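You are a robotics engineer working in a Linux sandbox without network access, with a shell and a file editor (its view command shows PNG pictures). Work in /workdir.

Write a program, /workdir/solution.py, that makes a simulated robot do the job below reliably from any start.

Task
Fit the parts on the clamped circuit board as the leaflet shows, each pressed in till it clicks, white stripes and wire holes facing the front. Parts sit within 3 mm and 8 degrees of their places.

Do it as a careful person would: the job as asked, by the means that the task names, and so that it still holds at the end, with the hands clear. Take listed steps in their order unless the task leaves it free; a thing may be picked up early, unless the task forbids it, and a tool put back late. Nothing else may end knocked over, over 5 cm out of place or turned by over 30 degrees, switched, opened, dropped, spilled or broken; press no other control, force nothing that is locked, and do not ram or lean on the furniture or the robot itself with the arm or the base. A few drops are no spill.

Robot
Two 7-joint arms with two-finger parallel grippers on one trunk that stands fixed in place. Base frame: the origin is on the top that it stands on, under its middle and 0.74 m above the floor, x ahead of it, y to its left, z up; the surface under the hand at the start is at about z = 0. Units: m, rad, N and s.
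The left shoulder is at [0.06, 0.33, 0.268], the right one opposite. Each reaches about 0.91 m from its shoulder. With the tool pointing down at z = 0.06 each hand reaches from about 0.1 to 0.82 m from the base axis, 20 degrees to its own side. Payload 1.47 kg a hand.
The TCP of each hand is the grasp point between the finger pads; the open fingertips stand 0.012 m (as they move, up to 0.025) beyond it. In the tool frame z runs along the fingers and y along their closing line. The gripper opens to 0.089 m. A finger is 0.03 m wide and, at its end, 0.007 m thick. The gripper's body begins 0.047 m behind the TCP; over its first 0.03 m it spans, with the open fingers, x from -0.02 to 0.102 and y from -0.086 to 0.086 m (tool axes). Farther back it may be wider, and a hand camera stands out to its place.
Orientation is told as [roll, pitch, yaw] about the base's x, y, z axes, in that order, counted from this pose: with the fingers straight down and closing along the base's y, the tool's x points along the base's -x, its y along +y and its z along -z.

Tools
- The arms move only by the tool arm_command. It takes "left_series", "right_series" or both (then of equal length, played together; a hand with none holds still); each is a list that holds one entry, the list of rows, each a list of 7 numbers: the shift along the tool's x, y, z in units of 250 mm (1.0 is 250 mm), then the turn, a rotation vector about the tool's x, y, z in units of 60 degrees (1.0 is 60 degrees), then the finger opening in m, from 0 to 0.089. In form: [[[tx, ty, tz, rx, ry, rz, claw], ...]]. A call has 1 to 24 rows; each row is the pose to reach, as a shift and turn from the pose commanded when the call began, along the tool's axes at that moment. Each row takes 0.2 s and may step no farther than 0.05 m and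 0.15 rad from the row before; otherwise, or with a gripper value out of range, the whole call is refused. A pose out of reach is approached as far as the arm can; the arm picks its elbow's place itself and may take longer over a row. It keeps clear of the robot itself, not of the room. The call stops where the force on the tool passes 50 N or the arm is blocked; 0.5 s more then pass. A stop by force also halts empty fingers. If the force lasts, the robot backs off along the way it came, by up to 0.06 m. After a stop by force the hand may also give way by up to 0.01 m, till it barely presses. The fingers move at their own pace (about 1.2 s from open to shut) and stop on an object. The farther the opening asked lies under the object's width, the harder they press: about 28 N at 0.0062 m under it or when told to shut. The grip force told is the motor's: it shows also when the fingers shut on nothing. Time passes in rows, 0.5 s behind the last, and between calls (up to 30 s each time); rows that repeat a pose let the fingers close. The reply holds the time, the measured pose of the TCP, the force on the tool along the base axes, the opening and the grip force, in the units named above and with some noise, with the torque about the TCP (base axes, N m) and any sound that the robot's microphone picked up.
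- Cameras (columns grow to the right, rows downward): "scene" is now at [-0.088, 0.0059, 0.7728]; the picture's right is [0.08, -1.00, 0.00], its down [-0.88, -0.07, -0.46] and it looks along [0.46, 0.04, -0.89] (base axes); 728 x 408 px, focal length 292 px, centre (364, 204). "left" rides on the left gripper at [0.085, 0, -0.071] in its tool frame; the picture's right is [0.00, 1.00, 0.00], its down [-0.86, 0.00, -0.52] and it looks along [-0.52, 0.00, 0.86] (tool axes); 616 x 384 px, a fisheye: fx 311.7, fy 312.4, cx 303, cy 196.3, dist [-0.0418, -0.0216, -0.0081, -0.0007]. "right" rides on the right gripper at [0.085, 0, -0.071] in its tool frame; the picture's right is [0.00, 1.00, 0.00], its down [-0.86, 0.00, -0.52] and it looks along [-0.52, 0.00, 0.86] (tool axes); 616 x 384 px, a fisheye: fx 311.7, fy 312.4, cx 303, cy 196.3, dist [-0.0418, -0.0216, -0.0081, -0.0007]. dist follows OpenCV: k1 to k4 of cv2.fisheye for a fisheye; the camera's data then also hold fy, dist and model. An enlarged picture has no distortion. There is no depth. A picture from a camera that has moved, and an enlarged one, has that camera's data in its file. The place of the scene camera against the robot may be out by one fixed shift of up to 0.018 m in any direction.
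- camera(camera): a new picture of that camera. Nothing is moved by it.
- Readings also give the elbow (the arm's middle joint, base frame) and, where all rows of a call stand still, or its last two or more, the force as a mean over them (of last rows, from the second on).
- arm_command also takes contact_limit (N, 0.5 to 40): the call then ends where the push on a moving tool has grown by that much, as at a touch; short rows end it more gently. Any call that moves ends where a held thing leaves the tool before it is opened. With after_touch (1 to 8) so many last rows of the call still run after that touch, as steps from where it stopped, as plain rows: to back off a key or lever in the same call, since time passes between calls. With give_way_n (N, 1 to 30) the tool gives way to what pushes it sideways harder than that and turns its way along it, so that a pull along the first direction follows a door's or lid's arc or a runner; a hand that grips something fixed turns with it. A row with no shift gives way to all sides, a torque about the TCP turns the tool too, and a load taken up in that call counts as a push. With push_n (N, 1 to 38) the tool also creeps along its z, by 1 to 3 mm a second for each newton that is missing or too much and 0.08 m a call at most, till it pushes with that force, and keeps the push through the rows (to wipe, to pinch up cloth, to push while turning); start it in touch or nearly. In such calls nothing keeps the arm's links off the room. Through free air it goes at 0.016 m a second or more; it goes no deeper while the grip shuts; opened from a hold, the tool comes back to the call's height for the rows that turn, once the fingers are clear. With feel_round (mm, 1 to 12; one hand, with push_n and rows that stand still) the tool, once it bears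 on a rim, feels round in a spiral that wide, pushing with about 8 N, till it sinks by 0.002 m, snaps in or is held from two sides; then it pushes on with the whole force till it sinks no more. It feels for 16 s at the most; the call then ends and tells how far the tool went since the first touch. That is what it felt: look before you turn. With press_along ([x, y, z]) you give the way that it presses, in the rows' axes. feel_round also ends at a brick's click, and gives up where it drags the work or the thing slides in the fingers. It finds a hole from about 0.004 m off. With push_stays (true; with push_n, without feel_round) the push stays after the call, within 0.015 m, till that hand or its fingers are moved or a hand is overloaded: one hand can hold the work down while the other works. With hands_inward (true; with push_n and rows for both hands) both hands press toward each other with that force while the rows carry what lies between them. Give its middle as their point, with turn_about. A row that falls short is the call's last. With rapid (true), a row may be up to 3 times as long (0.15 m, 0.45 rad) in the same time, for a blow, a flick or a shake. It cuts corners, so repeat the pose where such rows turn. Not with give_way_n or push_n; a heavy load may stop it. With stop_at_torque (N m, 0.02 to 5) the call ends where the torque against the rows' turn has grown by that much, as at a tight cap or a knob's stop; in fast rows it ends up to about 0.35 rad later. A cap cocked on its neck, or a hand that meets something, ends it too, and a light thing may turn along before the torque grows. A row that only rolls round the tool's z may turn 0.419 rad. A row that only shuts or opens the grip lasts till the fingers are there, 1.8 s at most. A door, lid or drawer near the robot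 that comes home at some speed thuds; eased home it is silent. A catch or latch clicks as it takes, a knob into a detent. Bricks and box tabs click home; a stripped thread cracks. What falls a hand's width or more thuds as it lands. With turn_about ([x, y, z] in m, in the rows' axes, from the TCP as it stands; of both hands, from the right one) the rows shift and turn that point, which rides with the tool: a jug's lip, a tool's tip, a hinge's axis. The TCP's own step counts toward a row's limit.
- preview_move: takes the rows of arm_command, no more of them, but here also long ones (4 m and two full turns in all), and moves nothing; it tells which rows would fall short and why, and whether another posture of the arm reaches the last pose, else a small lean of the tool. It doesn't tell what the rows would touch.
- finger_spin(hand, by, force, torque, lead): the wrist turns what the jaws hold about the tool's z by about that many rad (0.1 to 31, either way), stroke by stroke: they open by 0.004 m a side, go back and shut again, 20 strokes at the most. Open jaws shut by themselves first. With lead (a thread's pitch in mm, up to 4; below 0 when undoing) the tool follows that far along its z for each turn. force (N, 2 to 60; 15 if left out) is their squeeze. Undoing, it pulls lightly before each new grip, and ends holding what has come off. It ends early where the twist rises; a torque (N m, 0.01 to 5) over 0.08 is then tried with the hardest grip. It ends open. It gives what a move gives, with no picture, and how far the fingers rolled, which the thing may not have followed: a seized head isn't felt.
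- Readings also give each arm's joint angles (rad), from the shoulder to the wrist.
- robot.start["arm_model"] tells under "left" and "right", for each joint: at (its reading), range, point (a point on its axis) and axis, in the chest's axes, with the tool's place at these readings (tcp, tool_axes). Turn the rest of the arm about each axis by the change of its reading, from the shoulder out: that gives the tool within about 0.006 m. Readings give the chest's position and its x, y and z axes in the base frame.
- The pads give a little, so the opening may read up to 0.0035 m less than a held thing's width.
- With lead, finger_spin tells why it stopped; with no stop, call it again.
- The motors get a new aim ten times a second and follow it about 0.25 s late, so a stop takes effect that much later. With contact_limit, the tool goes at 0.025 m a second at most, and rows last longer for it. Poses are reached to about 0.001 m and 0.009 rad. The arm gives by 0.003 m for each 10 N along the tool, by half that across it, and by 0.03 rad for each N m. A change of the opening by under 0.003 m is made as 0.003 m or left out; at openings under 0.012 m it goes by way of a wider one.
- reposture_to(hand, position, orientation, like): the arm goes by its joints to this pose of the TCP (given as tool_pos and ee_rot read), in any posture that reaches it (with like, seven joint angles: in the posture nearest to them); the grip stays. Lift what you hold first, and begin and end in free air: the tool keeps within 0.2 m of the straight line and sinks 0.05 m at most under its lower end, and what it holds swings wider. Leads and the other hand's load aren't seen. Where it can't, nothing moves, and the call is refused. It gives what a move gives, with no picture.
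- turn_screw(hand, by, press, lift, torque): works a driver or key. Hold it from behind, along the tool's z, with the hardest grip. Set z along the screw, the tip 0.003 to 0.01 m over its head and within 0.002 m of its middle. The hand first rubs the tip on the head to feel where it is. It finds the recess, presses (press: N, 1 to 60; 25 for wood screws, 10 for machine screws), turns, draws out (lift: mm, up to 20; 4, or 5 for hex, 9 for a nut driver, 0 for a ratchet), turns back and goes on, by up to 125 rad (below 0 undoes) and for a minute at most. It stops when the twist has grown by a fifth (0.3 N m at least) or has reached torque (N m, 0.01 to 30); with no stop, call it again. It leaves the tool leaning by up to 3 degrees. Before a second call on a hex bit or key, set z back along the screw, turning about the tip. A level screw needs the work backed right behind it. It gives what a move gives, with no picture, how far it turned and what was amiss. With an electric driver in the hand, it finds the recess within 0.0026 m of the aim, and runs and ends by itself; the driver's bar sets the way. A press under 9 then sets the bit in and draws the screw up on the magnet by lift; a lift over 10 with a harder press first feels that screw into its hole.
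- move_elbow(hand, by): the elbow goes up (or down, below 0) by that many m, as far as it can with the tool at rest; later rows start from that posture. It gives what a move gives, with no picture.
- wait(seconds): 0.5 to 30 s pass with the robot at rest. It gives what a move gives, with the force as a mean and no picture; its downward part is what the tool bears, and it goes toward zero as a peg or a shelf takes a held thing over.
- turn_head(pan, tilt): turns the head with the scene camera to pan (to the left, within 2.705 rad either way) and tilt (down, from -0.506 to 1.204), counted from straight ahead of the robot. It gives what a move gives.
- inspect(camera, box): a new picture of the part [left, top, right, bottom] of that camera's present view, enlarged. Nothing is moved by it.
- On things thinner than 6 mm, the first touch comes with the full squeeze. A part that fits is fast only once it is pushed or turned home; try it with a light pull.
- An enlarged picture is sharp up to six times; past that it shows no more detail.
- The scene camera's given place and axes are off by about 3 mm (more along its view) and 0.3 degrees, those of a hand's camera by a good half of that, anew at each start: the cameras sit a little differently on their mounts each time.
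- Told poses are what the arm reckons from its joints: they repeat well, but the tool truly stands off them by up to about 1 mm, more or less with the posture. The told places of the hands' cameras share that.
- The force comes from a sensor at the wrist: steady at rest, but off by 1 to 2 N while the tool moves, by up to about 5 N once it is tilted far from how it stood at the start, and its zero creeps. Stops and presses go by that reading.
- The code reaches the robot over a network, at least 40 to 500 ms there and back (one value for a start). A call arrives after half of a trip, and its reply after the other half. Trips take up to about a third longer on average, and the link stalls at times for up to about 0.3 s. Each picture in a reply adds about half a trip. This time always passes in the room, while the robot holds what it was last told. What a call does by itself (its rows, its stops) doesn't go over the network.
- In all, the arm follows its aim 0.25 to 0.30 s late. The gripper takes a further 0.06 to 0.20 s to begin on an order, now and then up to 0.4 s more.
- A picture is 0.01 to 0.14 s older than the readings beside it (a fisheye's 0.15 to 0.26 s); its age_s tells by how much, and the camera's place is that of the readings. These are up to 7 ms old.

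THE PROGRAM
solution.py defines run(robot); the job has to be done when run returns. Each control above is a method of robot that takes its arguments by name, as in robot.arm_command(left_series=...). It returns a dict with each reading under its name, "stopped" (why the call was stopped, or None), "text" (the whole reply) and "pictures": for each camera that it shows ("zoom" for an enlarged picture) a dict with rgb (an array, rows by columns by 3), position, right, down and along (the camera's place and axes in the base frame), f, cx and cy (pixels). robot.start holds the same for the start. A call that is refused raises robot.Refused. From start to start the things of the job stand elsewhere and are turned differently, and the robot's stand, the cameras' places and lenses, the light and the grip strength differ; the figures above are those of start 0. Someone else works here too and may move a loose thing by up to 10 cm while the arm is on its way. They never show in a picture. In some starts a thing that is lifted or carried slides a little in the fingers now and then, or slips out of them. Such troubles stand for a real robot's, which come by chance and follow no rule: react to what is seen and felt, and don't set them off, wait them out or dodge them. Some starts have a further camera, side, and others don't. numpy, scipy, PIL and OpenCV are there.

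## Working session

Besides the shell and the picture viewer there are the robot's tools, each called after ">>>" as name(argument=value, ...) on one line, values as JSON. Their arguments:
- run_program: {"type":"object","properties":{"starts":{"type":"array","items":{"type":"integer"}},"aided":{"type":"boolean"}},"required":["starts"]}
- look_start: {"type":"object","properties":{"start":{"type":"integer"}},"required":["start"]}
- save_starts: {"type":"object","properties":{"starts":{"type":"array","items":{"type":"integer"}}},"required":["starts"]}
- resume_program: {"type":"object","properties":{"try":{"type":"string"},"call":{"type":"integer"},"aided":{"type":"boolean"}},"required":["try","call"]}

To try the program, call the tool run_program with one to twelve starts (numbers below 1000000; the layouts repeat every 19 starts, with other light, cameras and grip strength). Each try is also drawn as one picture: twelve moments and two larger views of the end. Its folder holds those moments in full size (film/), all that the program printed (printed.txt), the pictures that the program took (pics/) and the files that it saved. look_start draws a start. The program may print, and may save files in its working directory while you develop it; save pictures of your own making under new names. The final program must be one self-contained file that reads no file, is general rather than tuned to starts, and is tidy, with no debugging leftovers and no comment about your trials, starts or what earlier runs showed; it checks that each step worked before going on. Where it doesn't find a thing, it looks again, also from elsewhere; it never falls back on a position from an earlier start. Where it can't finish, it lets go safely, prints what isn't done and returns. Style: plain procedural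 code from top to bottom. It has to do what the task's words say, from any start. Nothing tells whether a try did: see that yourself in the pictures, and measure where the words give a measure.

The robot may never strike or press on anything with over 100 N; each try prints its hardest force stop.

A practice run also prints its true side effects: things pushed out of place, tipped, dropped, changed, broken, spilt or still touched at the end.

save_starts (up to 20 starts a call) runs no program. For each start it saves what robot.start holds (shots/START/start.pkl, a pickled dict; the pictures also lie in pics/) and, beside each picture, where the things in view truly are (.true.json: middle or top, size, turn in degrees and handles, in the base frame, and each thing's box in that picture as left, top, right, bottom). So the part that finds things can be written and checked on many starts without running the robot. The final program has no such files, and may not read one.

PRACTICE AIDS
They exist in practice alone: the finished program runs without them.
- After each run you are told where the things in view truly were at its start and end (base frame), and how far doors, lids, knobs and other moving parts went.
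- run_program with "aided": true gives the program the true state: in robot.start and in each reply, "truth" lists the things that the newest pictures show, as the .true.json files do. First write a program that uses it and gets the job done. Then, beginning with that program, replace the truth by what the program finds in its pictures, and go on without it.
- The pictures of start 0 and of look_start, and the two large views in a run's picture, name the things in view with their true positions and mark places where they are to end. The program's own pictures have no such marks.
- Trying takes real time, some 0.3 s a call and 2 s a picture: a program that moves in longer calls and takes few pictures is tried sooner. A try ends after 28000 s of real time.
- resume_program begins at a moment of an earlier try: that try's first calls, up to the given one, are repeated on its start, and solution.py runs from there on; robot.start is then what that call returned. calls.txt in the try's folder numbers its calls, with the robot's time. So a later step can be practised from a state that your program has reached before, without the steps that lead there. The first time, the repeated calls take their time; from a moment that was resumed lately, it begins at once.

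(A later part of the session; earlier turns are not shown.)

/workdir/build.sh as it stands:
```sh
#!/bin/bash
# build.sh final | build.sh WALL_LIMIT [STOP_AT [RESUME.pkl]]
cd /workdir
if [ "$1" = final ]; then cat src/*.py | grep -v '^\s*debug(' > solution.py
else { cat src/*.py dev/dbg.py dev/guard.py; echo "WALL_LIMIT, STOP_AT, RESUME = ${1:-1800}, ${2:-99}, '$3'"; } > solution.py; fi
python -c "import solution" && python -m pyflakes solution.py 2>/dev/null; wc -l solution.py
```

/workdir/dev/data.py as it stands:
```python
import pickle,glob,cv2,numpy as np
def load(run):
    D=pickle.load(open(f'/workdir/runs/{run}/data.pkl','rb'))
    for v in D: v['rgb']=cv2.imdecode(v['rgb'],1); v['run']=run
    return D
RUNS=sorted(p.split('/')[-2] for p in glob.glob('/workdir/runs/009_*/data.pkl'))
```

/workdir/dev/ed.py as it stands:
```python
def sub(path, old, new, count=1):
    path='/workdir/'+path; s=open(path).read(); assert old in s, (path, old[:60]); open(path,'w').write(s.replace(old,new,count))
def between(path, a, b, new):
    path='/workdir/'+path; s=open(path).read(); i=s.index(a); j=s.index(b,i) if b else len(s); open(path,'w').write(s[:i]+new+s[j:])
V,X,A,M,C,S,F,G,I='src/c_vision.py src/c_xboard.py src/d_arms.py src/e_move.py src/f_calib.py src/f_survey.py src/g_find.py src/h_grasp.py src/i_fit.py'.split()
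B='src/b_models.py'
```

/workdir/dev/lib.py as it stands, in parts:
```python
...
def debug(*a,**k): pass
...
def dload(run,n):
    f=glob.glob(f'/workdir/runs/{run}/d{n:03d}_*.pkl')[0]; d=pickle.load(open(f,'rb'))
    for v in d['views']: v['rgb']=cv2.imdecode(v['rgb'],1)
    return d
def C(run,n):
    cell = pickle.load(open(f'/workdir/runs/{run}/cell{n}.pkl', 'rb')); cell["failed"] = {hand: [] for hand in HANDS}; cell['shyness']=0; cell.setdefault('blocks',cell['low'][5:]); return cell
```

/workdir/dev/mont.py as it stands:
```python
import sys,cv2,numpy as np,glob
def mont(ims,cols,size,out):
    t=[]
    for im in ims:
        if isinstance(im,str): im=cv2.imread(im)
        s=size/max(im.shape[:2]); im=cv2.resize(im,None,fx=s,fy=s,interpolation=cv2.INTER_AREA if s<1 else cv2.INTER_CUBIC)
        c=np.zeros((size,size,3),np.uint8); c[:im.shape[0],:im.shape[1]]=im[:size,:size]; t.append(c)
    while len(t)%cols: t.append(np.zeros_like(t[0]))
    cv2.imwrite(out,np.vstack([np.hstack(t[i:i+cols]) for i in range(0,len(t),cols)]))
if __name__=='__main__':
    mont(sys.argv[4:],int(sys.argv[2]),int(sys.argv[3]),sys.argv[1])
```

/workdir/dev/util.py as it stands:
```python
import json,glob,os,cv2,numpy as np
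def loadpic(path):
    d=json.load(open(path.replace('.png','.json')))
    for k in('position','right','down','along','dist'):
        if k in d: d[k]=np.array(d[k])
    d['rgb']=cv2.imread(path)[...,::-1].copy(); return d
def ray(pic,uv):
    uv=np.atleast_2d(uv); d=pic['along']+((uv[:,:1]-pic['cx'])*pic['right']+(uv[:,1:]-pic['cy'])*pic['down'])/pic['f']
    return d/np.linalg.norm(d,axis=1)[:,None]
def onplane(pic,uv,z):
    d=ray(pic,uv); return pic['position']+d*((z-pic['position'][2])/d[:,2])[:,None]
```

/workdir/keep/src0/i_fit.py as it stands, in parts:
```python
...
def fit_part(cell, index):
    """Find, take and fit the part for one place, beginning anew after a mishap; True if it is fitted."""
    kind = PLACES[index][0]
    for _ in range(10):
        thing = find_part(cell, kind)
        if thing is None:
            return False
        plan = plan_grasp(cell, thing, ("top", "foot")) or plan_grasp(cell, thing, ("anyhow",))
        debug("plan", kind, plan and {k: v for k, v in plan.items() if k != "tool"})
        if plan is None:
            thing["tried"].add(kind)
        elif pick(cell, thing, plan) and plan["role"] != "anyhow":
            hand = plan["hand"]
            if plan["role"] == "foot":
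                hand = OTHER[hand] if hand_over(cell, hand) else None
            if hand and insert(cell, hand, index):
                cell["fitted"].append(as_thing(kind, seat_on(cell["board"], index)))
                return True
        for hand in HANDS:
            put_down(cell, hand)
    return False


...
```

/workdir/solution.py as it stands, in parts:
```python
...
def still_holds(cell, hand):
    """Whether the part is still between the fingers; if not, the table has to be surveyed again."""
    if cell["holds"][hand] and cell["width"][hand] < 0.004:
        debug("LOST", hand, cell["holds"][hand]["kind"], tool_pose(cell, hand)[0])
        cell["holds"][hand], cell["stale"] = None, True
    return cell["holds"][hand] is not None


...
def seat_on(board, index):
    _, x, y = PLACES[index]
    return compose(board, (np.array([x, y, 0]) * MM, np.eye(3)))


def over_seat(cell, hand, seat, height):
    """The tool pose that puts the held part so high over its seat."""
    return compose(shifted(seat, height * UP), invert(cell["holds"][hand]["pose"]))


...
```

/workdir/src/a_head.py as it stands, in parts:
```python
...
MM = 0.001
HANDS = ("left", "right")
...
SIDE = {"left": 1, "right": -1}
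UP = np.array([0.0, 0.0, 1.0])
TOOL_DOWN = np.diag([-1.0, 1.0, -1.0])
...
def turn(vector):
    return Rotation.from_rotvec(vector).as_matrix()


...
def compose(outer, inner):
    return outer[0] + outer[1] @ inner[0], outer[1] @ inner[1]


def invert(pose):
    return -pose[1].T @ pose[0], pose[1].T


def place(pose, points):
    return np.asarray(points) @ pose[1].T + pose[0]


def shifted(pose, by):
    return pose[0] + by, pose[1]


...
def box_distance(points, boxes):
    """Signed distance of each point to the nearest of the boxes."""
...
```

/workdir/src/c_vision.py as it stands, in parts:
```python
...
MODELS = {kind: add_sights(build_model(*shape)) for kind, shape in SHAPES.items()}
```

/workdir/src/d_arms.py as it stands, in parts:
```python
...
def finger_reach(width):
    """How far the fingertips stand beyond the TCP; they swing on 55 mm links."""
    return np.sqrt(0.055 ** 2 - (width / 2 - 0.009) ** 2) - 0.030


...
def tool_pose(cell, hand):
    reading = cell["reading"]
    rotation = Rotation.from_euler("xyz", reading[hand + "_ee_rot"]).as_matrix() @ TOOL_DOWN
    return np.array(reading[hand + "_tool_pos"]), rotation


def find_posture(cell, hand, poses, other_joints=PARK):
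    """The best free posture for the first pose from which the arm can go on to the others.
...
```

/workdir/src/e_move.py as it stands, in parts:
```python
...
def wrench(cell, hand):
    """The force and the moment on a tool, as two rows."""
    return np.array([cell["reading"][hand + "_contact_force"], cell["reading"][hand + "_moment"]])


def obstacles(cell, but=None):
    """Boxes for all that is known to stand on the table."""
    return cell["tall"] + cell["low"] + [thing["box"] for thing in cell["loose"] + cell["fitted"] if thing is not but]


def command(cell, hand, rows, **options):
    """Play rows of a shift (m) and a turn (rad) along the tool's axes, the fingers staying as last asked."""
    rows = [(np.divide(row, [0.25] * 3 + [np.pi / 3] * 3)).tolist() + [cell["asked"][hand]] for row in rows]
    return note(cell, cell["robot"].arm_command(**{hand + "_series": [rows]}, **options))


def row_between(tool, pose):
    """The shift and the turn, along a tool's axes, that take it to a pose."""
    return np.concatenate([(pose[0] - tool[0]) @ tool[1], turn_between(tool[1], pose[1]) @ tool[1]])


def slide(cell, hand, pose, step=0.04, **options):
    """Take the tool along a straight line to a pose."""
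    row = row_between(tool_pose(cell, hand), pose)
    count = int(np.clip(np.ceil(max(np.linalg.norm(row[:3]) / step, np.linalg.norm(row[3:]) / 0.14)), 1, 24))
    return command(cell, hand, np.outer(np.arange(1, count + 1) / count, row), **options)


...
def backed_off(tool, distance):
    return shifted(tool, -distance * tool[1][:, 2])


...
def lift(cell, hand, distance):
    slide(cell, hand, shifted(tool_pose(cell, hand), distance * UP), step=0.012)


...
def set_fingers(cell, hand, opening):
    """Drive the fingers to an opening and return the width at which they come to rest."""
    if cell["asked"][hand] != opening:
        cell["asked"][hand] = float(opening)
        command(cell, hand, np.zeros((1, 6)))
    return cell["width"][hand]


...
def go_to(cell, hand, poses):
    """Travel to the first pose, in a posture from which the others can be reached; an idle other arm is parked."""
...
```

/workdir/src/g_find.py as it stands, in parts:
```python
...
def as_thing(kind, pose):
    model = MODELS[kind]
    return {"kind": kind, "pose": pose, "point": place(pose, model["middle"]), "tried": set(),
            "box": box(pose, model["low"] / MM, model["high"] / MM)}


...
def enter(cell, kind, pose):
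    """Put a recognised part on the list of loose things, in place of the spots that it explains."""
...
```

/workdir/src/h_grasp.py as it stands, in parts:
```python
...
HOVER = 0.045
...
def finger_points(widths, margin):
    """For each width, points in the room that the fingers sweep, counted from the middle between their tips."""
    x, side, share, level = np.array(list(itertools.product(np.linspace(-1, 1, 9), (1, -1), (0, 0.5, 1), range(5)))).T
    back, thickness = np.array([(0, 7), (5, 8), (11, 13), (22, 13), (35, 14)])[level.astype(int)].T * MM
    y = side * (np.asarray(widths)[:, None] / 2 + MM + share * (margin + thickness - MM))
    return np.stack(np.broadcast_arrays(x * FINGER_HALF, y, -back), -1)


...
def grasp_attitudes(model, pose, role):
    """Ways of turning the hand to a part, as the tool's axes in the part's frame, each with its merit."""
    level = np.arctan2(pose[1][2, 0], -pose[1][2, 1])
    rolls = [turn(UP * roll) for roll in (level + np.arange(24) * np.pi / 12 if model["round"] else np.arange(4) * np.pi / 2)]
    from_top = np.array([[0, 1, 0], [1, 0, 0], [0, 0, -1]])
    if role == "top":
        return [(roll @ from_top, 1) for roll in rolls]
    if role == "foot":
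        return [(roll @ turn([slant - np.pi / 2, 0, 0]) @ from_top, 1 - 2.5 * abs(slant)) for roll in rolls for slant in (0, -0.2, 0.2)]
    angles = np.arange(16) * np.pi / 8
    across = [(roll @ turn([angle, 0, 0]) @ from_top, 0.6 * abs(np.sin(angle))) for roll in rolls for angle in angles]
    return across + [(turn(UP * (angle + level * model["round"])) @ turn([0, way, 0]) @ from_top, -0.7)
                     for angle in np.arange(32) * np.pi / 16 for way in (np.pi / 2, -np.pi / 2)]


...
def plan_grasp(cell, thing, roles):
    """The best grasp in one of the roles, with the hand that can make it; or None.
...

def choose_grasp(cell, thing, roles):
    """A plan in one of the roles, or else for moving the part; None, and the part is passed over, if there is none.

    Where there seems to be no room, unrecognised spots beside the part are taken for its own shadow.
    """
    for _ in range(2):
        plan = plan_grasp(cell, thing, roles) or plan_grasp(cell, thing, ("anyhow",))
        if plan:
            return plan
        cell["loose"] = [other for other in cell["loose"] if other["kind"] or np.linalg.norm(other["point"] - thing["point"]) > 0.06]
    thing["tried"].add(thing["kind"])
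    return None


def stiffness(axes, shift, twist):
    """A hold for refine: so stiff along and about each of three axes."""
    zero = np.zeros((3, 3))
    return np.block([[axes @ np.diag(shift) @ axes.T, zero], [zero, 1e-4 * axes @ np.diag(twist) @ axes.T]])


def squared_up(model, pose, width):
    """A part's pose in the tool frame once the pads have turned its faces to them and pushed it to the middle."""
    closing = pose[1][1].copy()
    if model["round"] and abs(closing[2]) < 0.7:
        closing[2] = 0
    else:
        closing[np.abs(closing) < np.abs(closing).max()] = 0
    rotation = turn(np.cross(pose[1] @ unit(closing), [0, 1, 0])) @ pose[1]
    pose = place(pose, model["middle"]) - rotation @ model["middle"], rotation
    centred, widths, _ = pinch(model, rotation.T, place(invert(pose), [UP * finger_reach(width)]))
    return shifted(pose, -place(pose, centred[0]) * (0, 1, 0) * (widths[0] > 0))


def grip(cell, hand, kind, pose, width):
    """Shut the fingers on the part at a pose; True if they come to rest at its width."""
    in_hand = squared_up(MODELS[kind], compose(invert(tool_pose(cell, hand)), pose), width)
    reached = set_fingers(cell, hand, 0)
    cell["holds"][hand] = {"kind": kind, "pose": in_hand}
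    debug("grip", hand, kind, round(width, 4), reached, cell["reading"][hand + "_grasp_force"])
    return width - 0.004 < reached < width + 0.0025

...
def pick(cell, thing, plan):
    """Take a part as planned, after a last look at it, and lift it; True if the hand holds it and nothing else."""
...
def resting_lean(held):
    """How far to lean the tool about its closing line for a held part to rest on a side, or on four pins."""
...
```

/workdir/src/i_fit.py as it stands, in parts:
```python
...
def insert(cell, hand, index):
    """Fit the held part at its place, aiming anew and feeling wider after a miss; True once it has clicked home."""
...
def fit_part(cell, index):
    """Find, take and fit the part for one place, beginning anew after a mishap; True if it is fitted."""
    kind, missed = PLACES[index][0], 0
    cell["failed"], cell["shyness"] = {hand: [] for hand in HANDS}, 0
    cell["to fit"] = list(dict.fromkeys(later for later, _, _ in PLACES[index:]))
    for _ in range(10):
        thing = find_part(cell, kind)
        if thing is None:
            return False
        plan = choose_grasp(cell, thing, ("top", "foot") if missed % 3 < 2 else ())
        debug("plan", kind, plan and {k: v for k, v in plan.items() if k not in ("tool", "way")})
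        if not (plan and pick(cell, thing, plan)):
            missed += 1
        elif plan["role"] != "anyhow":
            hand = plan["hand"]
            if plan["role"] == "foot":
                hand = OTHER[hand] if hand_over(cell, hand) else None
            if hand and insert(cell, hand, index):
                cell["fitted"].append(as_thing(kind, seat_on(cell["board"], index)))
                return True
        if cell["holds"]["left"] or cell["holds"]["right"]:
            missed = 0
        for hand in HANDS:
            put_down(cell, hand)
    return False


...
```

View /workdir/pics/m.png

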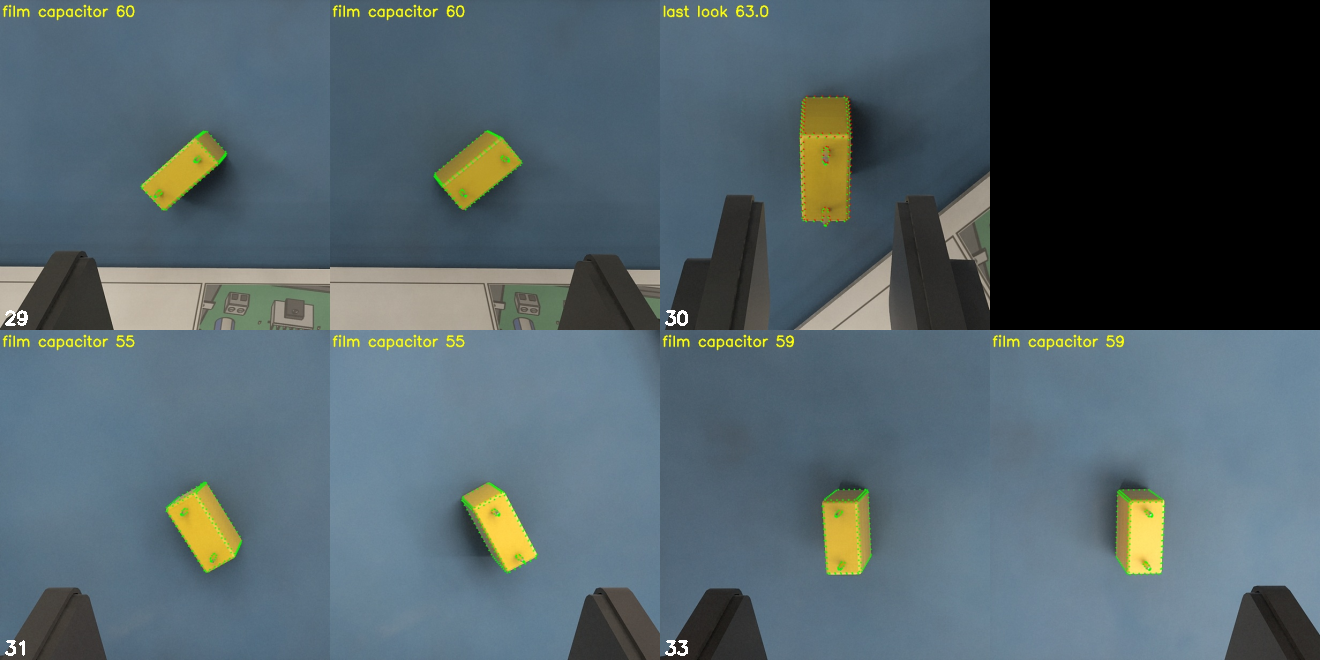

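```bash
cd /workdir; cp -r src keep/src046; export OMP_NUM_THREADS=1 OPENBLAS_NUM_THREADS=1; python - <<'E'
import sys; sys.path.insert(0,'dev')
from ed import *
sub(G,'0.6 * abs(np.sin(angle))','1.5 * abs(np.sin(angle))')
between(G,'def choose_grasp','def stiffness','''def choose_grasp(cell, thing, roles):
    """A plan in one of the roles, or else for moving the part; or None.

    Where there seems to be no room, unrecognised spots beside the part are taken for its own shadow.
    """
    for _ in range(2):
        plan = plan_grasp(cell, thing, roles) or plan_grasp(cell, thing, ("anyhow",))
        if plan:
            return plan
        cell["loose"] = [other for other in cell["loose"] if other["kind"] or np.linalg.norm(other["point"] - thing["point"]) > 0.06]
    return None


def dragging_ways(cell, thing):
    """Tool poses with shut fingertips on a part, each with a stroke that gives the part more room; the best come first."""
    skin = place(thing["pose"], MODELS[thing["kind"]]["faces"][::4, :3])
    around = [(middle, axes, half) for middle, axes, half in obstacles(cell, thing)
              if middle[2] + np.abs(axes[2]) @ half > skin[:, 2].min() + 0.004]
    on_top, ways = thing["point"] * (1, 1, 0) + skin[:, 2].max() * UP, []
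    for heading in np.arange(16) * np.pi / 8:
        stroke = turn(UP * heading) @ (0.024, 0, 0)
        path = np.outer((0, 0.25, 0.5, 1), stroke)[:, None]
        room = box_distance(skin + path, around).min(1)
        for lead, roll, lean in itertools.product((0, 0.25, 0.5), np.arange(4) * np.pi / 2, (0, 0.4, -0.4)):
            rotation = turn(UP * (heading + roll)) @ TOOL_DOWN @ turn([lean, 0, 0])
            tips = on_top + lead * stroke
            fingers = tips + finger_points([0], 0)[0] @ rotation.T
            if room.min() > room[0] - MM and box_distance(fingers + path, around).min() > MM:
                merit = min(room[-1], 0.025) + 0.5 * room[2] - 0.01 * (lead + abs(lean) + 0.3 * abs(np.sin(roll)))
                ways.append((merit, backed_off((tips, rotation), finger_reach(0)), stroke))
    return [way[1:] for way in sorted(ways, key=lambda way: -way[0])]


def drag_clear(cell, thing):
    """Draw a part that leaves no room for a grasp away from its neighbours, under a light press; True if that was done."""
    shut = dict(cell, width=dict.fromkeys(HANDS, 0))
    hands = sorted(HANDS, key=lambda hand: -SIDE[hand] * thing["point"][1])
    for (tool, stroke), hand in itertools.product(dragging_ways(cell, thing)[:60], hands):
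        way = [shifted(tool, HOVER * UP), tool, shifted(tool, stroke)]
        if find_posture(shut, hand, way):
            set_fingers(cell, hand, 0)
            if go_to(cell, hand, way):
                slide(cell, hand, shifted(tool, 0.01 * UP))
                slide(cell, hand, shifted(tool, -0.01 * UP), step=0.002, contact_limit=3)
                command(cell, hand, np.outer(np.arange(1, 9) / 8, row_between(tool, way[2])), push_n=5, press_along=(-UP @ tool[1]).tolist())
                debug("dragged", hand, stroke, tool[1][:, 2], (tool_pose(cell, hand)[0] - way[2][0]) / MM, wrench(cell, hand)[0])
                lift(cell, hand, HOVER)
                thing["point"] = thing["point"] + 0.7 * stroke
                return True
    return False


''')
sub(I,'''        if not (plan and pick(cell, thing, plan)):
            missed += 1
''','''        if plan is None:
            if not drag_clear(cell, thing):
                thing["tried"].add(kind)
        elif not pick(cell, thing, plan):
            missed += 1
''')
E
cd dev; cat > t5.py <<'E'
from lib import *
cell=C('046_start105',5); d=dload('046_start105',30)
th=enter(cell,d['kind'],d['pose'])
t=time.time(); w=dragging_ways(cell,th); print(len(w),time.time()-t)
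for tool,s in w[:6]: print(tool[0],tool[1][:,0],tool[1][:,2],s)
cell['loose']=[]
for kind,m in MODELS.items():
  for xy,yaw in (((0.479,0.0),0.7),((0.2,0.1),2.0),((0.35,-0.45),4.)):
    pose=(np.array([*xy,m['top']]),turn(UP*yaw)@turn([np.pi,0,0]))
    th=as_thing(kind,pose); cell['loose']=[th]
    p=choose_grasp(cell,th,('top','foot'))
    held={'kind':kind,'pose':compose(invert(p['tool']),pose)}
    lean=resting_lean(held); R=TOOL_DOWN@turn([0,-lean,0])@held['pose'][1]
    print(kind,p['role'],round(np.degrees(np.arccos(-p['tool'][1][2,2]))),round(p['width'],3),'lean',round(lean,2),'part tilt',round(np.degrees(np.arccos(R[2,2]))))
E
python t5.py
```

```text
276 0.6841568946838379
[ 0.314 -0.141  0.04 ] [ 0.707 -0.707  0.   ] [ 0.  0. -1.] [-0.017  0.017  0.   ]
[ 0.314 -0.141  0.04 ] [-0.707  0.707  0.   ] [ 0.  0. -1.] [-0.017  0.017  0.   ]
[ 0.314 -0.141  0.04 ] [-0.707 -0.707  0.   ] [ 0.  0. -1.] [0.017 0.017 0.   ]
[ 0.314 -0.141  0.04 ] [0.707 0.707 0.   ] [ 0.  0. -1.] [0.017 0.017 0.   ]
[ 0.31  -0.137  0.04 ] [ 0.707 -0.707  0.   ] [ 0.  0. -1.] [-0.017  0.017  0.   ]
[ 0.31  -0.137  0.04 ] [-0.707  0.707  0.   ] [ 0.  0. -1.] [-0.017  0.017  0.   ]
mains terminal anyhow 22 0.014 lean 0.8 part tilt 112
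mains terminal anyhow 23 0.014 lean -0.8 part tilt 112
mains terminal anyhow 23 0.014 lean -0.8 part tilt 112
output terminal anyhow 22 0.014 lean 0.8 part tilt 112
output terminal anyhow 23 0.014 lean -0.8 part tilt 112
output terminal anyhow 23 0.018 lean -0.8 part tilt 112
dimming module anyhow 22 0.015 lean 0.8 part tilt 112
dimming module anyhow 23 0.015 lean -0.8 part tilt 112
dimming module anyhow 23 0.022 lean -0.8 part tilt 112
film capacitor anyhow 22 0.012 lean 0.8 part tilt 112
film capacitor anyhow 23 0.012 lean -0.8 part tilt 112
film capacitor anyhow 23 0.026 lean -0.8 part tilt 112
output capacitor anyhow 23 0.016 lean -0.8 part tilt 112
output capacitor anyhow 23 0.016 lean -0.8 part tilt 112
output capacitor anyhow 23 0.016 lean -0.8 part tilt 112
ring choke anyhow 22 0.02 lean 0.8 part tilt 112
ring choke anyhow 23 0.02 lean -0.8 part tilt 112
ring choke anyhow 23 0.02 lean -0.8 part tilt 112
transistor cooler anyhow 22 0.016 lean 0.8 part tilt 112
transistor cooler anyhow 23 0.016 lean -0.8 part tilt 112
transistor cooler anyhow 23 0.034 lean -0.8 part tilt 112
transformer anyhow 45 0.038 lean 0.79 part tilt 90
transformer anyhow 23 0.032 lean -0.8 part tilt 112
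transformer anyhow 23 0.038 lean -0.8 part tilt 112
bulk capacitor anyhow 23 0.022 lean -0.8 part tilt 112
bulk capacitor anyhow 45 0.022 lean -0.79 part tilt 90
bulk capacitor anyhow 45 0.022 lean -0.79 part tilt 90
```

```bash
cd /workdir; ./build.sh 3000 6 /workdir/runs/046_start105/cell5.pkl
```

```text
2171 solution.py
```

>>> resume_program(try="046_start105", call=371, aided=true)

```text
start 105: the program ran to its end; ended at 819 s after 102 calls; force stops 0; side effects: none; picture: runs/047_start105/film.png
truly, at the start (base frame, m): mains terminal middle [0.189, 0.129, 0.007], turned -134.0 degrees; film capacitor middle [0.458, -0.226, 0.006], turned 23.0 degrees; ring choke middle [0.328, 0.391, 0.012], turned 174.0 degrees; dimming module middle [0.199, -0.013, 0.008], turned 97.0 degrees; bulk capacitor middle [0.191, 0.201, 0.011], turned 106.0 degrees; bulk capacitor middle [0.47, 0.144, 0.011], turned -176.0 degrees; power transformer middle [0.347, -0.402, 0.017], turned -139.0 degrees; transistor cooler middle [0.416, 0.509, 0.008], turned -36.0 degrees; output capacitor middle [0.468, -0.091, 0.008], turned 0.0 degrees; output capacitor middle [0.224, -0.135, 0.008], turned 166.0 degrees; output terminal middle [0.078, -0.235, 0.007], turned 155.0 degrees; right kitting block middle [0.32, -0.23, 0.006], turned -90.0 degrees; left kitting block middle [0.353, 0.301, 0.006], turned -86.0 degrees; leaflet middle [0.613, 0.04, 0.133], turned -103.0 degrees; board carton middle [0.66, -0.45, 0.06], turned -86.0 degrees
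truly, at the end (base frame, m): mains terminal middle [0.296, 0.142, 0.03], turned -90.0 degrees; film capacitor middle [0.358, 0.142, 0.031], turned -90.0 degrees; ring choke middle [0.328, 0.391, 0.012], turned 174.0 degrees; dimming module middle [0.3, 0.096, 0.03], turned -90.0 degrees; bulk capacitor middle [0.191, 0.201, 0.011], turned 106.0 degrees; bulk capacitor middle [0.47, 0.144, 0.011], turned -176.0 degrees; power transformer middle [0.347, -0.402, 0.017], turned -139.0 degrees; transistor cooler middle [0.416, 0.509, 0.008], turned -36.0 degrees; output capacitor middle [0.334, -0.046, 0.034], turned -90.0 degrees; output capacitor middle [0.37, -0.046, 0.034], turned -90.0 degrees; output terminal middle [0.296, -0.046, 0.03], turned -90.0 degrees; right kitting block middle [0.32, -0.23, 0.006], turned -90.0 degrees; leaflet middle [0.613, 0.04, 0.133], turned -103.0 degrees; left kitting block middle [0.353, 0.301, 0.006], turned -86.0 degrees
ABORTED stop at part
```

```bash
cd /workdir; grep -E 'plan|dragged|examine|LOST' runs/047_start105/log.txt | cut -c1-250; grep -B4 -A2 push_n=5 runs/047_start105/trace.txt | cut -c1-260
```

```text
8 examine d001 output capacitor [ 0.466 -0.094  0.012] -> None -99
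41 examine d003 output capacitor [ 0.315 -0.145  0.012] -> output capacitor 65 [ 0.314 -0.141  0.007] tilt 90
41 plan output capacitor None
46 dragged right [0.017 0.017 0.   ] [ 0.  0. -1.] [-0.721  1.08   0.501] [-2.   1.   3.6]
54 examine d004 output capacitor [ 0.326 -0.129  0.007] -> output capacitor 75 [ 0.321 -0.131  0.008] tilt 90
54 plan output capacitor {'merit': np.float64(1.3247250160395614), 'tips': array([ 0.308, -0.122,  0.007]), 'width': np.float64(0.016039688498801247), 'opening': np.float64(0.023039688498801246), 'role': 'foot', 'hand': 'left'}
42 w53 t720.6 arm_command r1x[0.0, 0.0, 0.0, 0.0, 0.0, 0.0, 0.0] | r p[285.5, -183.0, 102.2] F[-0.1, 0.3, 0.0] w0.0 g20.7 
43 w54 t723.2 reposture_to | r p[314.3, -141.1, 84.3] F[0.3, -0.3, -0.4] w0.0 g20.8 
44 w55 t724.1 arm_command r1x[-0.0, -0.0, 34.9, -0.0, -0.2, 0.1, 0.0] | r p[314.4, -141.9, 49.6] F[0.2, 0.1, -0.5] w0.0 g20.4 
45 w56 t726.4 arm_command r11x[-0.4, 0.6, 20.2, 0.1, 0.1, 0.0, 0.0] contact_limit=3 | r p[314.5, -140.1, 39.8] F[0.1, 0.0, -0.3] w0.0 g20.7 STOP stopped in row 7 (right hand): the force on the tool changed by as much as was asked; the commanded pose now l
46 w57 t728.8 arm_command r8x[-24.0, -0.0, 0.0, 0.0, 0.0, 0.0, 0.0] push_n=5 press_along=[0.0, 0.0, 1.0] | r p[330.5, -123.1, 39.9] F[-2.0, 1.0, 3.6] w0.0 g22.0 
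47 w58 t730.3 arm_command r4x[-0.2, 0.2, -45.0, 0.0, 0.0, 0.0, 0.0] | r p[331.3, -122.9, 83.5] F[0.6, -0.3, -0.5] w0.0 g20.5 
48 w60 t732.8 arm_command r1x[0.0, 0.0, 0.0, 0.0, 0.0, 0.0, 89.0] | r p[331.4, -123.0, 83.2] F[0.5, -0.4, -0.6] w88.9 g0.1 
```

```bash
cd /workdir; cat > dev/exp7.py <<'E'

_insert = insert
_done = set()
def insert(cell, hand, index):
    if index not in _done:
        _done.add(index)
        rng = np.random.default_rng(int(cell['reading']['time_s'] * 10))
        off = rng.uniform([-0.13, -0.14, 0], [0.05, 0.14, 0]) * rng.choice([0.15, 1, 1])
        hover = over_seat(cell, hand, seat_on(cell['board'], index), 0.065)
        if go_to(cell, hand, [shifted(hover, off)]):
            set_fingers(cell, hand, cell['width'][hand] + 0.008); set_fingers(cell, hand, 0); still_holds(cell, hand)
            return False
    return _insert(cell, hand, index)
E
./build.sh 4000; cat dev/exp7.py >> solution.py
```

```text
2171 solution.py
```

>>> run_program(starts=[1,2,3,4,5,6], aided=true)

```text
start 1: the program ran to its end; ended at 2474 s after 1581 calls; force stops 0; side effects: none; picture: runs/048_start1/film.png
truly, at the start (base frame, m): mains terminal middle [0.182, 0.307, 0.007], turned 16.0 degrees; film capacitor middle [0.339, 0.004, 0.014], turned -171.0 degrees; ring choke middle [0.386, 0.326, 0.009], turned 165.0 degrees; dimming module middle [0.154, -0.02, 0.008], turned 43.0 degrees; bulk capacitor middle [0.272, 0.283, 0.011], turned -112.0 degrees; bulk capacitor middle [0.385, 0.586, 0.011], turned 99.0 degrees; power transformer middle [0.154, 0.133, 0.017], turned -39.0 degrees; transistor cooler middle [0.222, 0.174, 0.008], turned -33.0 degrees; output capacitor middle [0.269, 0.0, 0.008], turned 11.0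 degrees; output capacitor middle [0.257, -0.159, 0.008], turned 86.0 degrees; output terminal middle [0.108, -0.163, 0.007], turned 63.0 degrees; leaflet middle [0.613, 0.046, 0.133], turned -88.0 degrees; left kitting block middle [0.37, 0.43, 0.006], turned -90.0 degrees; right kitting block middle [0.37, -0.13, 0.006], turned -90.0 degrees
truly, at the end (base frame, m): mains terminal middle [0.346, 0.242, 0.03], turned -91.0 degrees; film capacitor middle [0.408, 0.242, 0.031], turned -90.0 degrees; ring choke middle [0.408, 0.196, 0.035], turned -90.0 degrees; dimming module middle [0.35, 0.196, 0.03], turned -90.0 degrees; bulk capacitor middle [0.41, 0.152, 0.039], turned -90.0 degrees; bulk capacitor middle [0.352, 0.152, 0.039], turned -90.0 degrees; power transformer middle [0.406, 0.103, 0.036], turned -90.0 degrees; transistor cooler middle [0.346, 0.103, 0.036], turned -90.0 degrees; output capacitor middle [0.42, 0.055, 0.034], turned -90.0 degrees; output capacitor middle [0.384, 0.054, 0.034], turned -90.0 degrees; output terminal middle [0.346, 0.054, 0.03], turned -90.0 degrees; left kitting block middle [0.37, 0.43, 0.006], turned -90.0 degrees
All parts are fitted and clicked home.

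start 2: the program ran to its end; ended at 1989 s after 1285 calls; force stops 0; side effects: none; picture: runs/048_start2/film.png
truly, at the start (base frame, m): mains terminal middle [0.51, -0.059, 0.007], turned -55.0 degrees; film capacitor middle [0.507, -0.334, 0.006], turned -115.0 degrees; ring choke middle [0.13, 0.078, 0.009], turned -132.0 degrees; dimming module middle [0.137, -0.467, 0.008], turned -36.0 degrees; bulk capacitor middle [0.512, -0.13, 0.011], turned 99.0 degrees; bulk capacitor middle [0.379, 0.259, 0.011], turned -88.0 degrees; power transformer middle [0.628, -0.439, 0.017], turned -133.0 degrees; transistor cooler middle [0.489, 0.001, 0.008], turned 108.0 degrees; output capacitor middle [0.336, -0.523, 0.008], turned 145.0 degrees; output capacitor middle [0.212, -0.223, 0.008], turned 46.0 degrees; output terminal middle [0.267, -0.162, 0.007], turned 49.0 degrees; leaflet middle [0.674, -0.112, 0.133], turned -100.0 degrees; left kitting block middle [0.37, 0.13, 0.006], turned -90.0 degrees; right kitting block middle [0.37, -0.43, 0.006], turned -90.0 degrees
truly, at the end (base frame, m): mains terminal middle [0.346, -0.058, 0.03], turned -90.0 degrees; film capacitor middle [0.408, -0.058, 0.031], turned -90.0 degrees; ring choke middle [0.408, -0.104, 0.035], turned -90.0 degrees; dimming module middle [0.35, -0.104, 0.03], turned -90.0 degrees; bulk capacitor middle [0.41, -0.148, 0.039], turned -90.0 degrees; bulk capacitor middle [0.352, -0.148, 0.039], turned -90.0 degrees; power transformer middle [0.406, -0.197, 0.036], turned -90.0 degrees; transistor cooler middle [0.346, -0.197, 0.036], turned -90.0 degrees; output capacitor middle [0.42, -0.246, 0.034], turned -90.0 degrees; output capacitor middle [0.384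, -0.246, 0.034], turned -90.0 degrees; output terminal middle [0.346, -0.246, 0.03], turned -90.0 degrees; right kitting block middle [0.37, -0.43, 0.006], turned -90.0 degrees
All parts are fitted and clicked home.

start 3: the program ran to its end; ended at 2718 s after 1592 calls; force stops 0; side effects: none; picture: runs/048_start3/film.png
truly, at the start (base frame, m): mains terminal middle [0.162, 0.021, 0.007], turned 16.0 degrees; film capacitor middle [0.258, -0.473, 0.006], turned -115.0 degrees; ring choke middle [0.416, 0.283, 0.009], turned -41.0 degrees; dimming module middle [0.496, -0.363, 0.008], turned 7.0 degrees; bulk capacitor middle [0.119, -0.07, 0.011], turned 144.0 degrees; bulk capacitor middle [0.391, 0.085, 0.011], turned 2.0 degrees; power transformer middle [0.394, -0.204, 0.017], turned 34.0 degrees; transistor cooler middle [0.397, -0.072, 0.008], turned -86.0 degrees; output capacitor middle [0.156, -0.054, 0.008], turned -177.0 degrees; output capacitor middle [0.364, -0.153, 0.008], turned 130.0 degrees; output terminal middle [0.319, -0.459, 0.007], turned 47.0 degrees; leaflet middle [0.548, 0.0, 0.133], turned -86.0 degrees; board carton middle [0.61, -0.55, 0.06], turned -86.0 degrees; right kitting block middle [0.27, -0.33, 0.006], turned -90.0 degrees; left kitting block middle [0.27, 0.23, 0.006], turned -90.0 degrees
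truly, at the end (base frame, m): mains terminal middle [0.246, 0.042, 0.03], turned 90.0 degrees; film capacitor middle [0.308, 0.042, 0.031], turned -90.0 degrees; ring choke middle [0.308, -0.004, 0.035], turned 90.0 degrees; dimming module middle [0.25, -0.004, 0.03], turned -90.0 degrees; bulk capacitor middle [0.252, -0.048, 0.039], turned -90.0 degrees; bulk capacitor middle [0.31, -0.048, 0.039], turned -90.0 degrees; power transformer middle [0.306, -0.097, 0.036], turned -90.0 degrees; transistor cooler middle [0.246, -0.097, 0.036], turned -90.0 degrees; output capacitor middle [0.284, -0.146, 0.034], turned -90.0 degrees; output capacitor middle [0.32, -0.146, 0.034], turned -90.0 degrees; output terminal middle [0.246, -0.146, 0.03], turned -90.0 degrees; right kitting block middle [0.27, -0.33, 0.006], turned -90.0 degrees
All parts are fitted and clicked home.

start 4: the program ran to its end; ended at 567 s after 352 calls; force stops 0; side effects: none; picture: runs/048_start4/film.png
truly, at the start (base frame, m): mains terminal middle [0.281, 0.133, 0.007], turned -177.0 degrees; film capacitor middle [0.284, 0.068, 0.006], turned 100.0 degrees; ring choke middle [0.198, 0.268, 0.009], turned 132.0 degrees; dimming module middle [0.118, -0.091, 0.008], turned 124.0 degrees; bulk capacitor middle [0.532, 0.426, 0.011], turned 139.0 degrees; power transformer middle [0.226, 0.074, 0.017], turned 63.0 degrees; transistor cooler middle [0.208, 0.185, 0.008], turned -162.0 degrees; output capacitor middle [0.509, -0.239, 0.008], turned -41.0 degrees; output capacitor middle [0.249, -0.219, 0.008], turned 78.0 degrees; output terminal middle [0.491, -0.026, 0.007], turned 46.0 degrees; left kitting block middle [0.37, 0.43, 0.006], turned -90.0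 degrees; right kitting block middle [0.37, -0.13, 0.006], turned -90.0 degrees; leaflet middle [0.675, 0.153, 0.133], turned -95.0 degrees; board carton middle [0.71, -0.35, 0.06], turned -86.0 degrees; emptied bin middle [0.705, 0.67, 0.038], turned -93.0 degrees
truly, at the end (base frame, m): mains terminal middle [0.346, 0.242, 0.03], turned -90.0 degrees; film capacitor middle [0.284, 0.068, 0.006], turned 100.0 degrees; ring choke middle [0.198, 0.268, 0.009], turned 132.0 degrees; dimming module middle [0.118, -0.091, 0.008], turned 124.0 degrees; bulk capacitor middle [0.532, 0.426, 0.011], turned 139.0 degrees; bulk capacitor middle [0.13, 0.419, 0.011], turned 6.0 degrees; power transformer middle [0.226, 0.074, 0.017], turned 63.0 degrees; transistor cooler middle [0.208, 0.185, 0.008], turned -162.0 degrees; output capacitor middle [0.509, -0.239, 0.008], turned -41.0 degrees; output capacitor middle [0.249, -0.219, 0.008], turned 78.0 degrees; output terminal middle [0.295, 0.041, 0.009], turned -93.0 degrees; left kitting block middle [0.37, 0.43, 0.006], turned -90.0 degrees
Not done: output terminal, dimming module, film capacitor, output capacitor, output capacitor, ring choke, transistor cooler, transformer, bulk capacitor, bulk capacitor not fitted.

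start 5: the program ran to its end; ended at 1088 s after 552 calls; force stops 0; side effects: none; picture: runs/048_start5/film.png
truly, at the start (base frame, m): mains terminal middle [0.133, 0.23, 0.007], turned -90.0 degrees; film capacitor middle [0.053, -0.22, 0.006], turned -92.0 degrees; ring choke middle [0.361, 0.231, 0.013], turned 32.0 degrees; dimming module middle [0.239, -0.31, 0.008], turned 51.0 degrees; bulk capacitor middle [0.407, 0.314, 0.011], turned -170.0 degrees; bulk capacitor middle [0.135, 0.102, 0.011], turned -9.0 degrees; power transformer middle [0.317, -0.061, 0.019], turned 136.0 degrees; transistor cooler middle [0.413, 0.444, 0.008], turned -151.0 degrees; output capacitor middle [0.393, -0.248, 0.008], turned -109.0 degrees; output capacitor middle [0.41, 0.088, 0.008], turned -173.0 degrees; output terminal middle [0.371, 0.129, 0.007], turned -39.0 degrees; left kitting block middle [0.27, 0.38, 0.006], turned -90.0 degrees; emptied bin middle [0.605, 0.62, 0.038], turned -93.0 degrees; leaflet middle [0.556, 0.166, 0.133], turned -92.0 degrees; right kitting block middle [0.27, -0.18, 0.006], turned -90.0 degrees
truly, at the end (base frame, m): mains terminal middle [0.246, 0.192, 0.03], turned -90.0 degrees; film capacitor middle [0.053, -0.22, 0.006], turned -92.0 degrees; ring choke middle [0.361, 0.231, 0.013], turned 32.0 degrees; dimming module middle [0.239, -0.31, 0.008], turned 51.0 degrees; bulk capacitor middle [0.407, 0.314, 0.011], turned -170.0 degrees; bulk capacitor middle [0.135, 0.102, 0.011], turned -9.0 degrees; power transformer middle [0.317, -0.061, 0.019], turned 136.0 degrees; transistor cooler middle [0.413, 0.444, 0.008], turned -151.0 degrees; output capacitor middle [0.393, -0.248, 0.008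], turned -109.0 degrees; output capacitor middle [0.41, 0.088, 0.008], turned -173.0 degrees; output terminal middle [0.286, 0.008, 0.035], turned -83.0 degrees; left kitting block middle [0.27, 0.38, 0.006], turned -90.0 degrees
Not done: output terminal, dimming module, film capacitor, output capacitor, output capacitor, ring choke, transistor cooler, transformer, bulk capacitor, bulk capacitor not fitted.

start 6: the program ran to its end; ended at 2536 s after 1603 calls; force stops 0; side effects: none; picture: runs/048_start6/film.png
truly, at the start (base frame, m): mains terminal middle [0.458, 0.03, 0.007], turned 93.0 degrees; film capacitor middle [0.45, -0.398, 0.006], turned -106.0 degrees; ring choke middle [0.391, 0.4, 0.015], turned -65.0 degrees; dimming module middle [0.28, -0.145, 0.016], turned 73.0 degrees; bulk capacitor middle [0.553, 0.156, 0.011], turned 91.0 degrees; bulk capacitor middle [0.406, 0.119, 0.017], turned 3.0 degrees; power transformer middle [0.471, -0.295, 0.017], turned 55.0 degrees; transistor cooler middle [0.431, 0.2, 0.008], turned 78.0 degrees; output capacitor middle [0.237, -0.386, 0.008], turned -28.0 degrees; output capacitor middle [0.201, -0.248, 0.008], turned -122.0 degrees; output terminal middle [0.188, -0.039, 0.007], turned -146.0 degrees; right kitting block middle [0.32, -0.267, 0.006], turned -87.0 degrees; leaflet middle [0.613, -0.095, 0.133], turned -91.0 degrees; left kitting block middle [0.298, 0.316, 0.006], turned -91.0 degrees
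truly, at the end (base frame, m): mains terminal middle [0.296, 0.092, 0.03], turned -90.0 degrees; film capacitor middle [0.358, 0.092, 0.031], turned -90.0 degrees; ring choke middle [0.358, 0.046, 0.035], turned -90.0 degrees; dimming module middle [0.3, 0.046, 0.03], turned -90.0 degrees; bulk capacitor middle [0.36, 0.002, 0.039], turned -90.0 degrees; bulk capacitor middle [0.302, 0.002, 0.039], turned -90.0 degrees; power transformer middle [0.356, -0.047, 0.036], turned -90.0 degrees; transistor cooler middle [0.296, -0.047, 0.036], turned -89.0 degrees; output capacitor middle [0.37, -0.096, 0.034], turned -90.0 degrees; output capacitor middle [0.334, -0.096, 0.034], turned -90.0 degrees; output terminal middle [0.296, -0.096, 0.03], turned -90.0 degrees
All parts are fitted and clicked home.
```

```bash
cd /workdir; python dev/story.py '048*' | cut -c1-330; awk '$1<=200' runs/048_start3/log.txt | grep -E 'examine|in hand|rolled|fits|LOST|=====|plan' | sed 's/np.float64//g' | cut -c1-200
```

```text
## 1
   0:main@30 E83 anyL put E78 fooR e MAP E80 anyR put E84 fooL i62 LOST MAP E81 fooL i65 i118 d-0.5 h0 CLICK
   1:outp@246 refused refused refused noway E51 anyL put E61 fooR LOST MAP E66 fooR i40 i78 d-0.0 h0 CLICK
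   2:dimm@375 E86 fooL i34 LOST MAP E48 anyR LOST MAP E54 anyR put E63 fooR i32 i34 d0.8 h0 CLICK
   4:outp@618 E68 anyL put E66 fooL i26 LOST MAP E57 fooR i28 i41 d0.1 h0 h2 i44 i47 d0.2 h0 h3 CLICK
   5:outp@797 e E69 anyL put E51 fooR i30 LOST MAP E70 fooL i30 i42 d0.1 h0 CLICK
   6:ring@945 E73 fooL i76 LOST MAP E58 fooL i77 noway LOST MAP E63 fooR i82 i42 i48 d-0.9 h0 CLICK
   7:tran@1129 e MAP e MAP E125 fooR i76 i55 i57 d-1.7 h0 CLICK
   8:tran@1249 E148 topR LOST MAP E78 anyL put E174 fooR i146 i182 d-0.4 h0 CLICK
   10:bulk@1432 E86 fooL i72 LOST MAP e e E119 fooR i84 i77 i76 d-1.3 h0 CLICK
## 2
   0:main@32 E91 fooR i71 LOST MAP E80 anyR put E87 fooL i52 i68 d0.0 h0 CLICK
   2:dimm@220 E90 anyR put E91 fooR refused i55 LOST MAP E66 topL i34 d0.2 h0 CLICK
   3:film@341 E101 fooR i69 LOST MAP E103 anyR put E93 fooR i77 i70 i70 d-2.2 h0 CLICK
   4:outp@482 E76 anyR put E68 fooR i46 LOST MAP E75 fooR i38 i56 d-1.2 h0 CLICK
   5:outp@624 e E75 fooL i28 LOST MAP E105 anyR put E93 fooR i55 i41 i39 d-1.4 h0 CLICK
   6:ring@767 E83 fooR i83 LOST MAP E80 fooR i95 i50 i45 d-1.3 h0 CLICK
   9:bulk@991 E90 fooR i72 LOST MAP E107 anyR put E109 fooR i77 i77 i76 d-1.1 h0 CLICK
   10:bulk@1132 E107 fooL i73 LOST MAP E92 anyR put E109 fooL i70 i71 i72 d-2.0 h0 CLICK
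## 3
   0:main@33 E79 fooR LOST MAP E136 fooL i113 LOST MAP E75 fooR i87 i69 d-0.1 h0 CLICK
   1:outp@192 E70 fooR i51 LOST MAP E49 anyR put E114 fooR i70 i45 d0.6 h0 CLICK
   2:dimm@331 E81 fooR i49 LOST MAP E74 fooL i59 i36 i38 d-0.6 h0 CLICK
   3:film@450 E86 anyR put E96 fooR i70 LOST MAP E77 fooR i59 i49 i49 d-0.6 h0 CLICK
   4:outp@586 E78 anyR noway put MAP E75 anyR put E88 fooR i32 LOST MAP E75 fooR i29 i48 d-0.2 h0 CLICK
   5:outp@775 e E91 anyL put E94 fooL i36 put E86 fooR noway LOST MAP E97 anyR put E96 fooR refused i43 i34 i39 d-3.3 h0 CLICK
   6:ring@964 E83 fooL i79 LOST MAP E78 fooR i71 i43 i42 d-0.3 h0 CLICK
   7:tran@1082 E119 fooL i97 LOST MAP E52 fooR i54 i43 i45 d-1.6 h0 CLICK
   8:tran@1200 E150 topR LOST MAP E147 fooL i146 i197 d0.1 h0 CLICK
   9:bulk@1305 E113 fooR i71 LOST MAP E83 anyR put e E74 fooR i57 i110 i114 d-1.5 h0 CLICK
   10:bulk@1452 E12 E82 fooL i72 LOST MAP E84 fooL i73 i104 i103 d-2.0 h0 CLICK
## 4
   0:main@31 E83 fooR i70 LOST MAP E78 fooR i66 i65 i67 d-0.6 h0 CLICK
   1:outp@155 E73 fooR i43 LOST MAP E72 fooR short E71 fooR short E68 anyR short E70 fooR short E73 fooR short E70 anyR short E73 fooR short E71 fooR short E73 anyR short
## 5
   0:main@30 E98 anyR put E98 fooR i77 put E139 anyR e MAP E130 anyL put E137 fooR i115 put E137 fooL i103 i84 d-0.5 h0 CLICK
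   1:outp@256 E52 fooL i41 LOST MAP E41 e E98 E90 E103 E125 E76 E9 E17 MAP e e E187 E71 E68 E102 E28 E12 E29 MAP E34 E102 e E86 E113 E105 E183 e E15
## 6
   0:main@31 E94 fooR i74 LOST MAP E75 fooL i54 i68 d0.2 h0 CLICK
   1:outp@146 E64 fooR i41 LOST MAP E67 fooL i31 i42 d0.4 h0 CLICK
   2:dimm@260 e e E114 E79 anyL put E86 fooL i44 LOST MAP E84 fooR i52 i40 d0.3 h0 CLICK
   3:film@400 E95 fooR i70 LOST MAP E100 anyR put E94 fooR i71 i57 i68 d-1.1 h0 CLICK
   4:outp@541 e E73 anyR put E74 fooR i39 LOST MAP E73 anyL put E60 fooL i25 i60 d0.1 h0 CLICK
   5:outp@707 e E77 anyL put E74 anyR put E72 fooR i33 LOST MAP E93 fooR i49 i42 i42 d-2.8 h0 CLICK
   6:ring@879 E69 fooL i80 LOST MAP E89 anyR put E83 fooL i68 put E56 fooL i68 i40 d1.0 h0 h2 CLICK
   7:tran@1049 E115 fooR i85 LOST MAP E103 fooL i78 i51 i55 d-1.3 h0 CLICK
   8:tran@1173 E189 topR LOST MAP E46 anyR badgrip E162 fooR i134 i187 d-0.4 h0 CLICK
   9:bulk@1296 E78 fooL i66 LOST MAP E129 fooR i81 i73 i73 d-2.8 h0 CLICK
   10:bulk@1417 e MAP e*3 E87 fooL i72 LOST MAP E4 E124 fooL i77 i77 d-0.4 h0 CLICK
33 ===== 0 mains terminal t 53.5 wall 38
39 fits {'mains terminal': 78, 'ring choke': -8}
39 examine d002 mains terminal [0.163 0.02  0.012] -> mains terminal 79 [0.163 0.022 0.007] tilt 93
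39 plan mains terminal {'merit': (2.35462719983716), 'tips': array([0.158, 0.037, 0.003]), 'width': (0.026000000000000006), 'opening': (0.04000000000000001), 'role': 'foot', 'hand': 'right'}
50 LOST right mains terminal [ 0.193 -0.014  0.107]
83 fits {'mains terminal': 136, 'ring choke': -12}
83 examine d005 mains terminal [0.155 0.052 0.012] -> mains terminal 136 [0.155 0.049 0.007] tilt 90
83 plan mains terminal {'merit': (2.3162387733834198), 'tips': array([0.16 , 0.034, 0.001]), 'width': (0.026000000000000006), 'opening': (0.04000000000000001), 'role': 'foot', 'hand': 'left'}
101 in hand d007 left 113.0 [-0.   0.2  0.2] [ 0. -0. -0.]
112 LOST right mains terminal [ 0.247 -0.04   0.121]
145 fits {'mains terminal': 75, 'ring choke': -11}
145 examine d009 mains terminal [ 0.292 -0.114  0.036] -> mains terminal 75 [ 0.291 -0.11   0.037] tilt 90
145 plan mains terminal {'merit': (2.908291642413953), 'tips': array([ 0.283, -0.096,  0.028]), 'width': (0.014300000000000007), 'opening': (0.028300000000000006), 'role': 'foot', 'hand': 'right'}
160 in hand d011 right 87.0 [ 1.6 -0.5  1.6] [0.8 1.1 3.8]
171 rolled 69 71
171 in hand d012 left 69.0 [0.4 0.1 0.8] [ 0.  -0.2  0. ]
192 ===== 1 output terminal t 320.3 wall 219
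```

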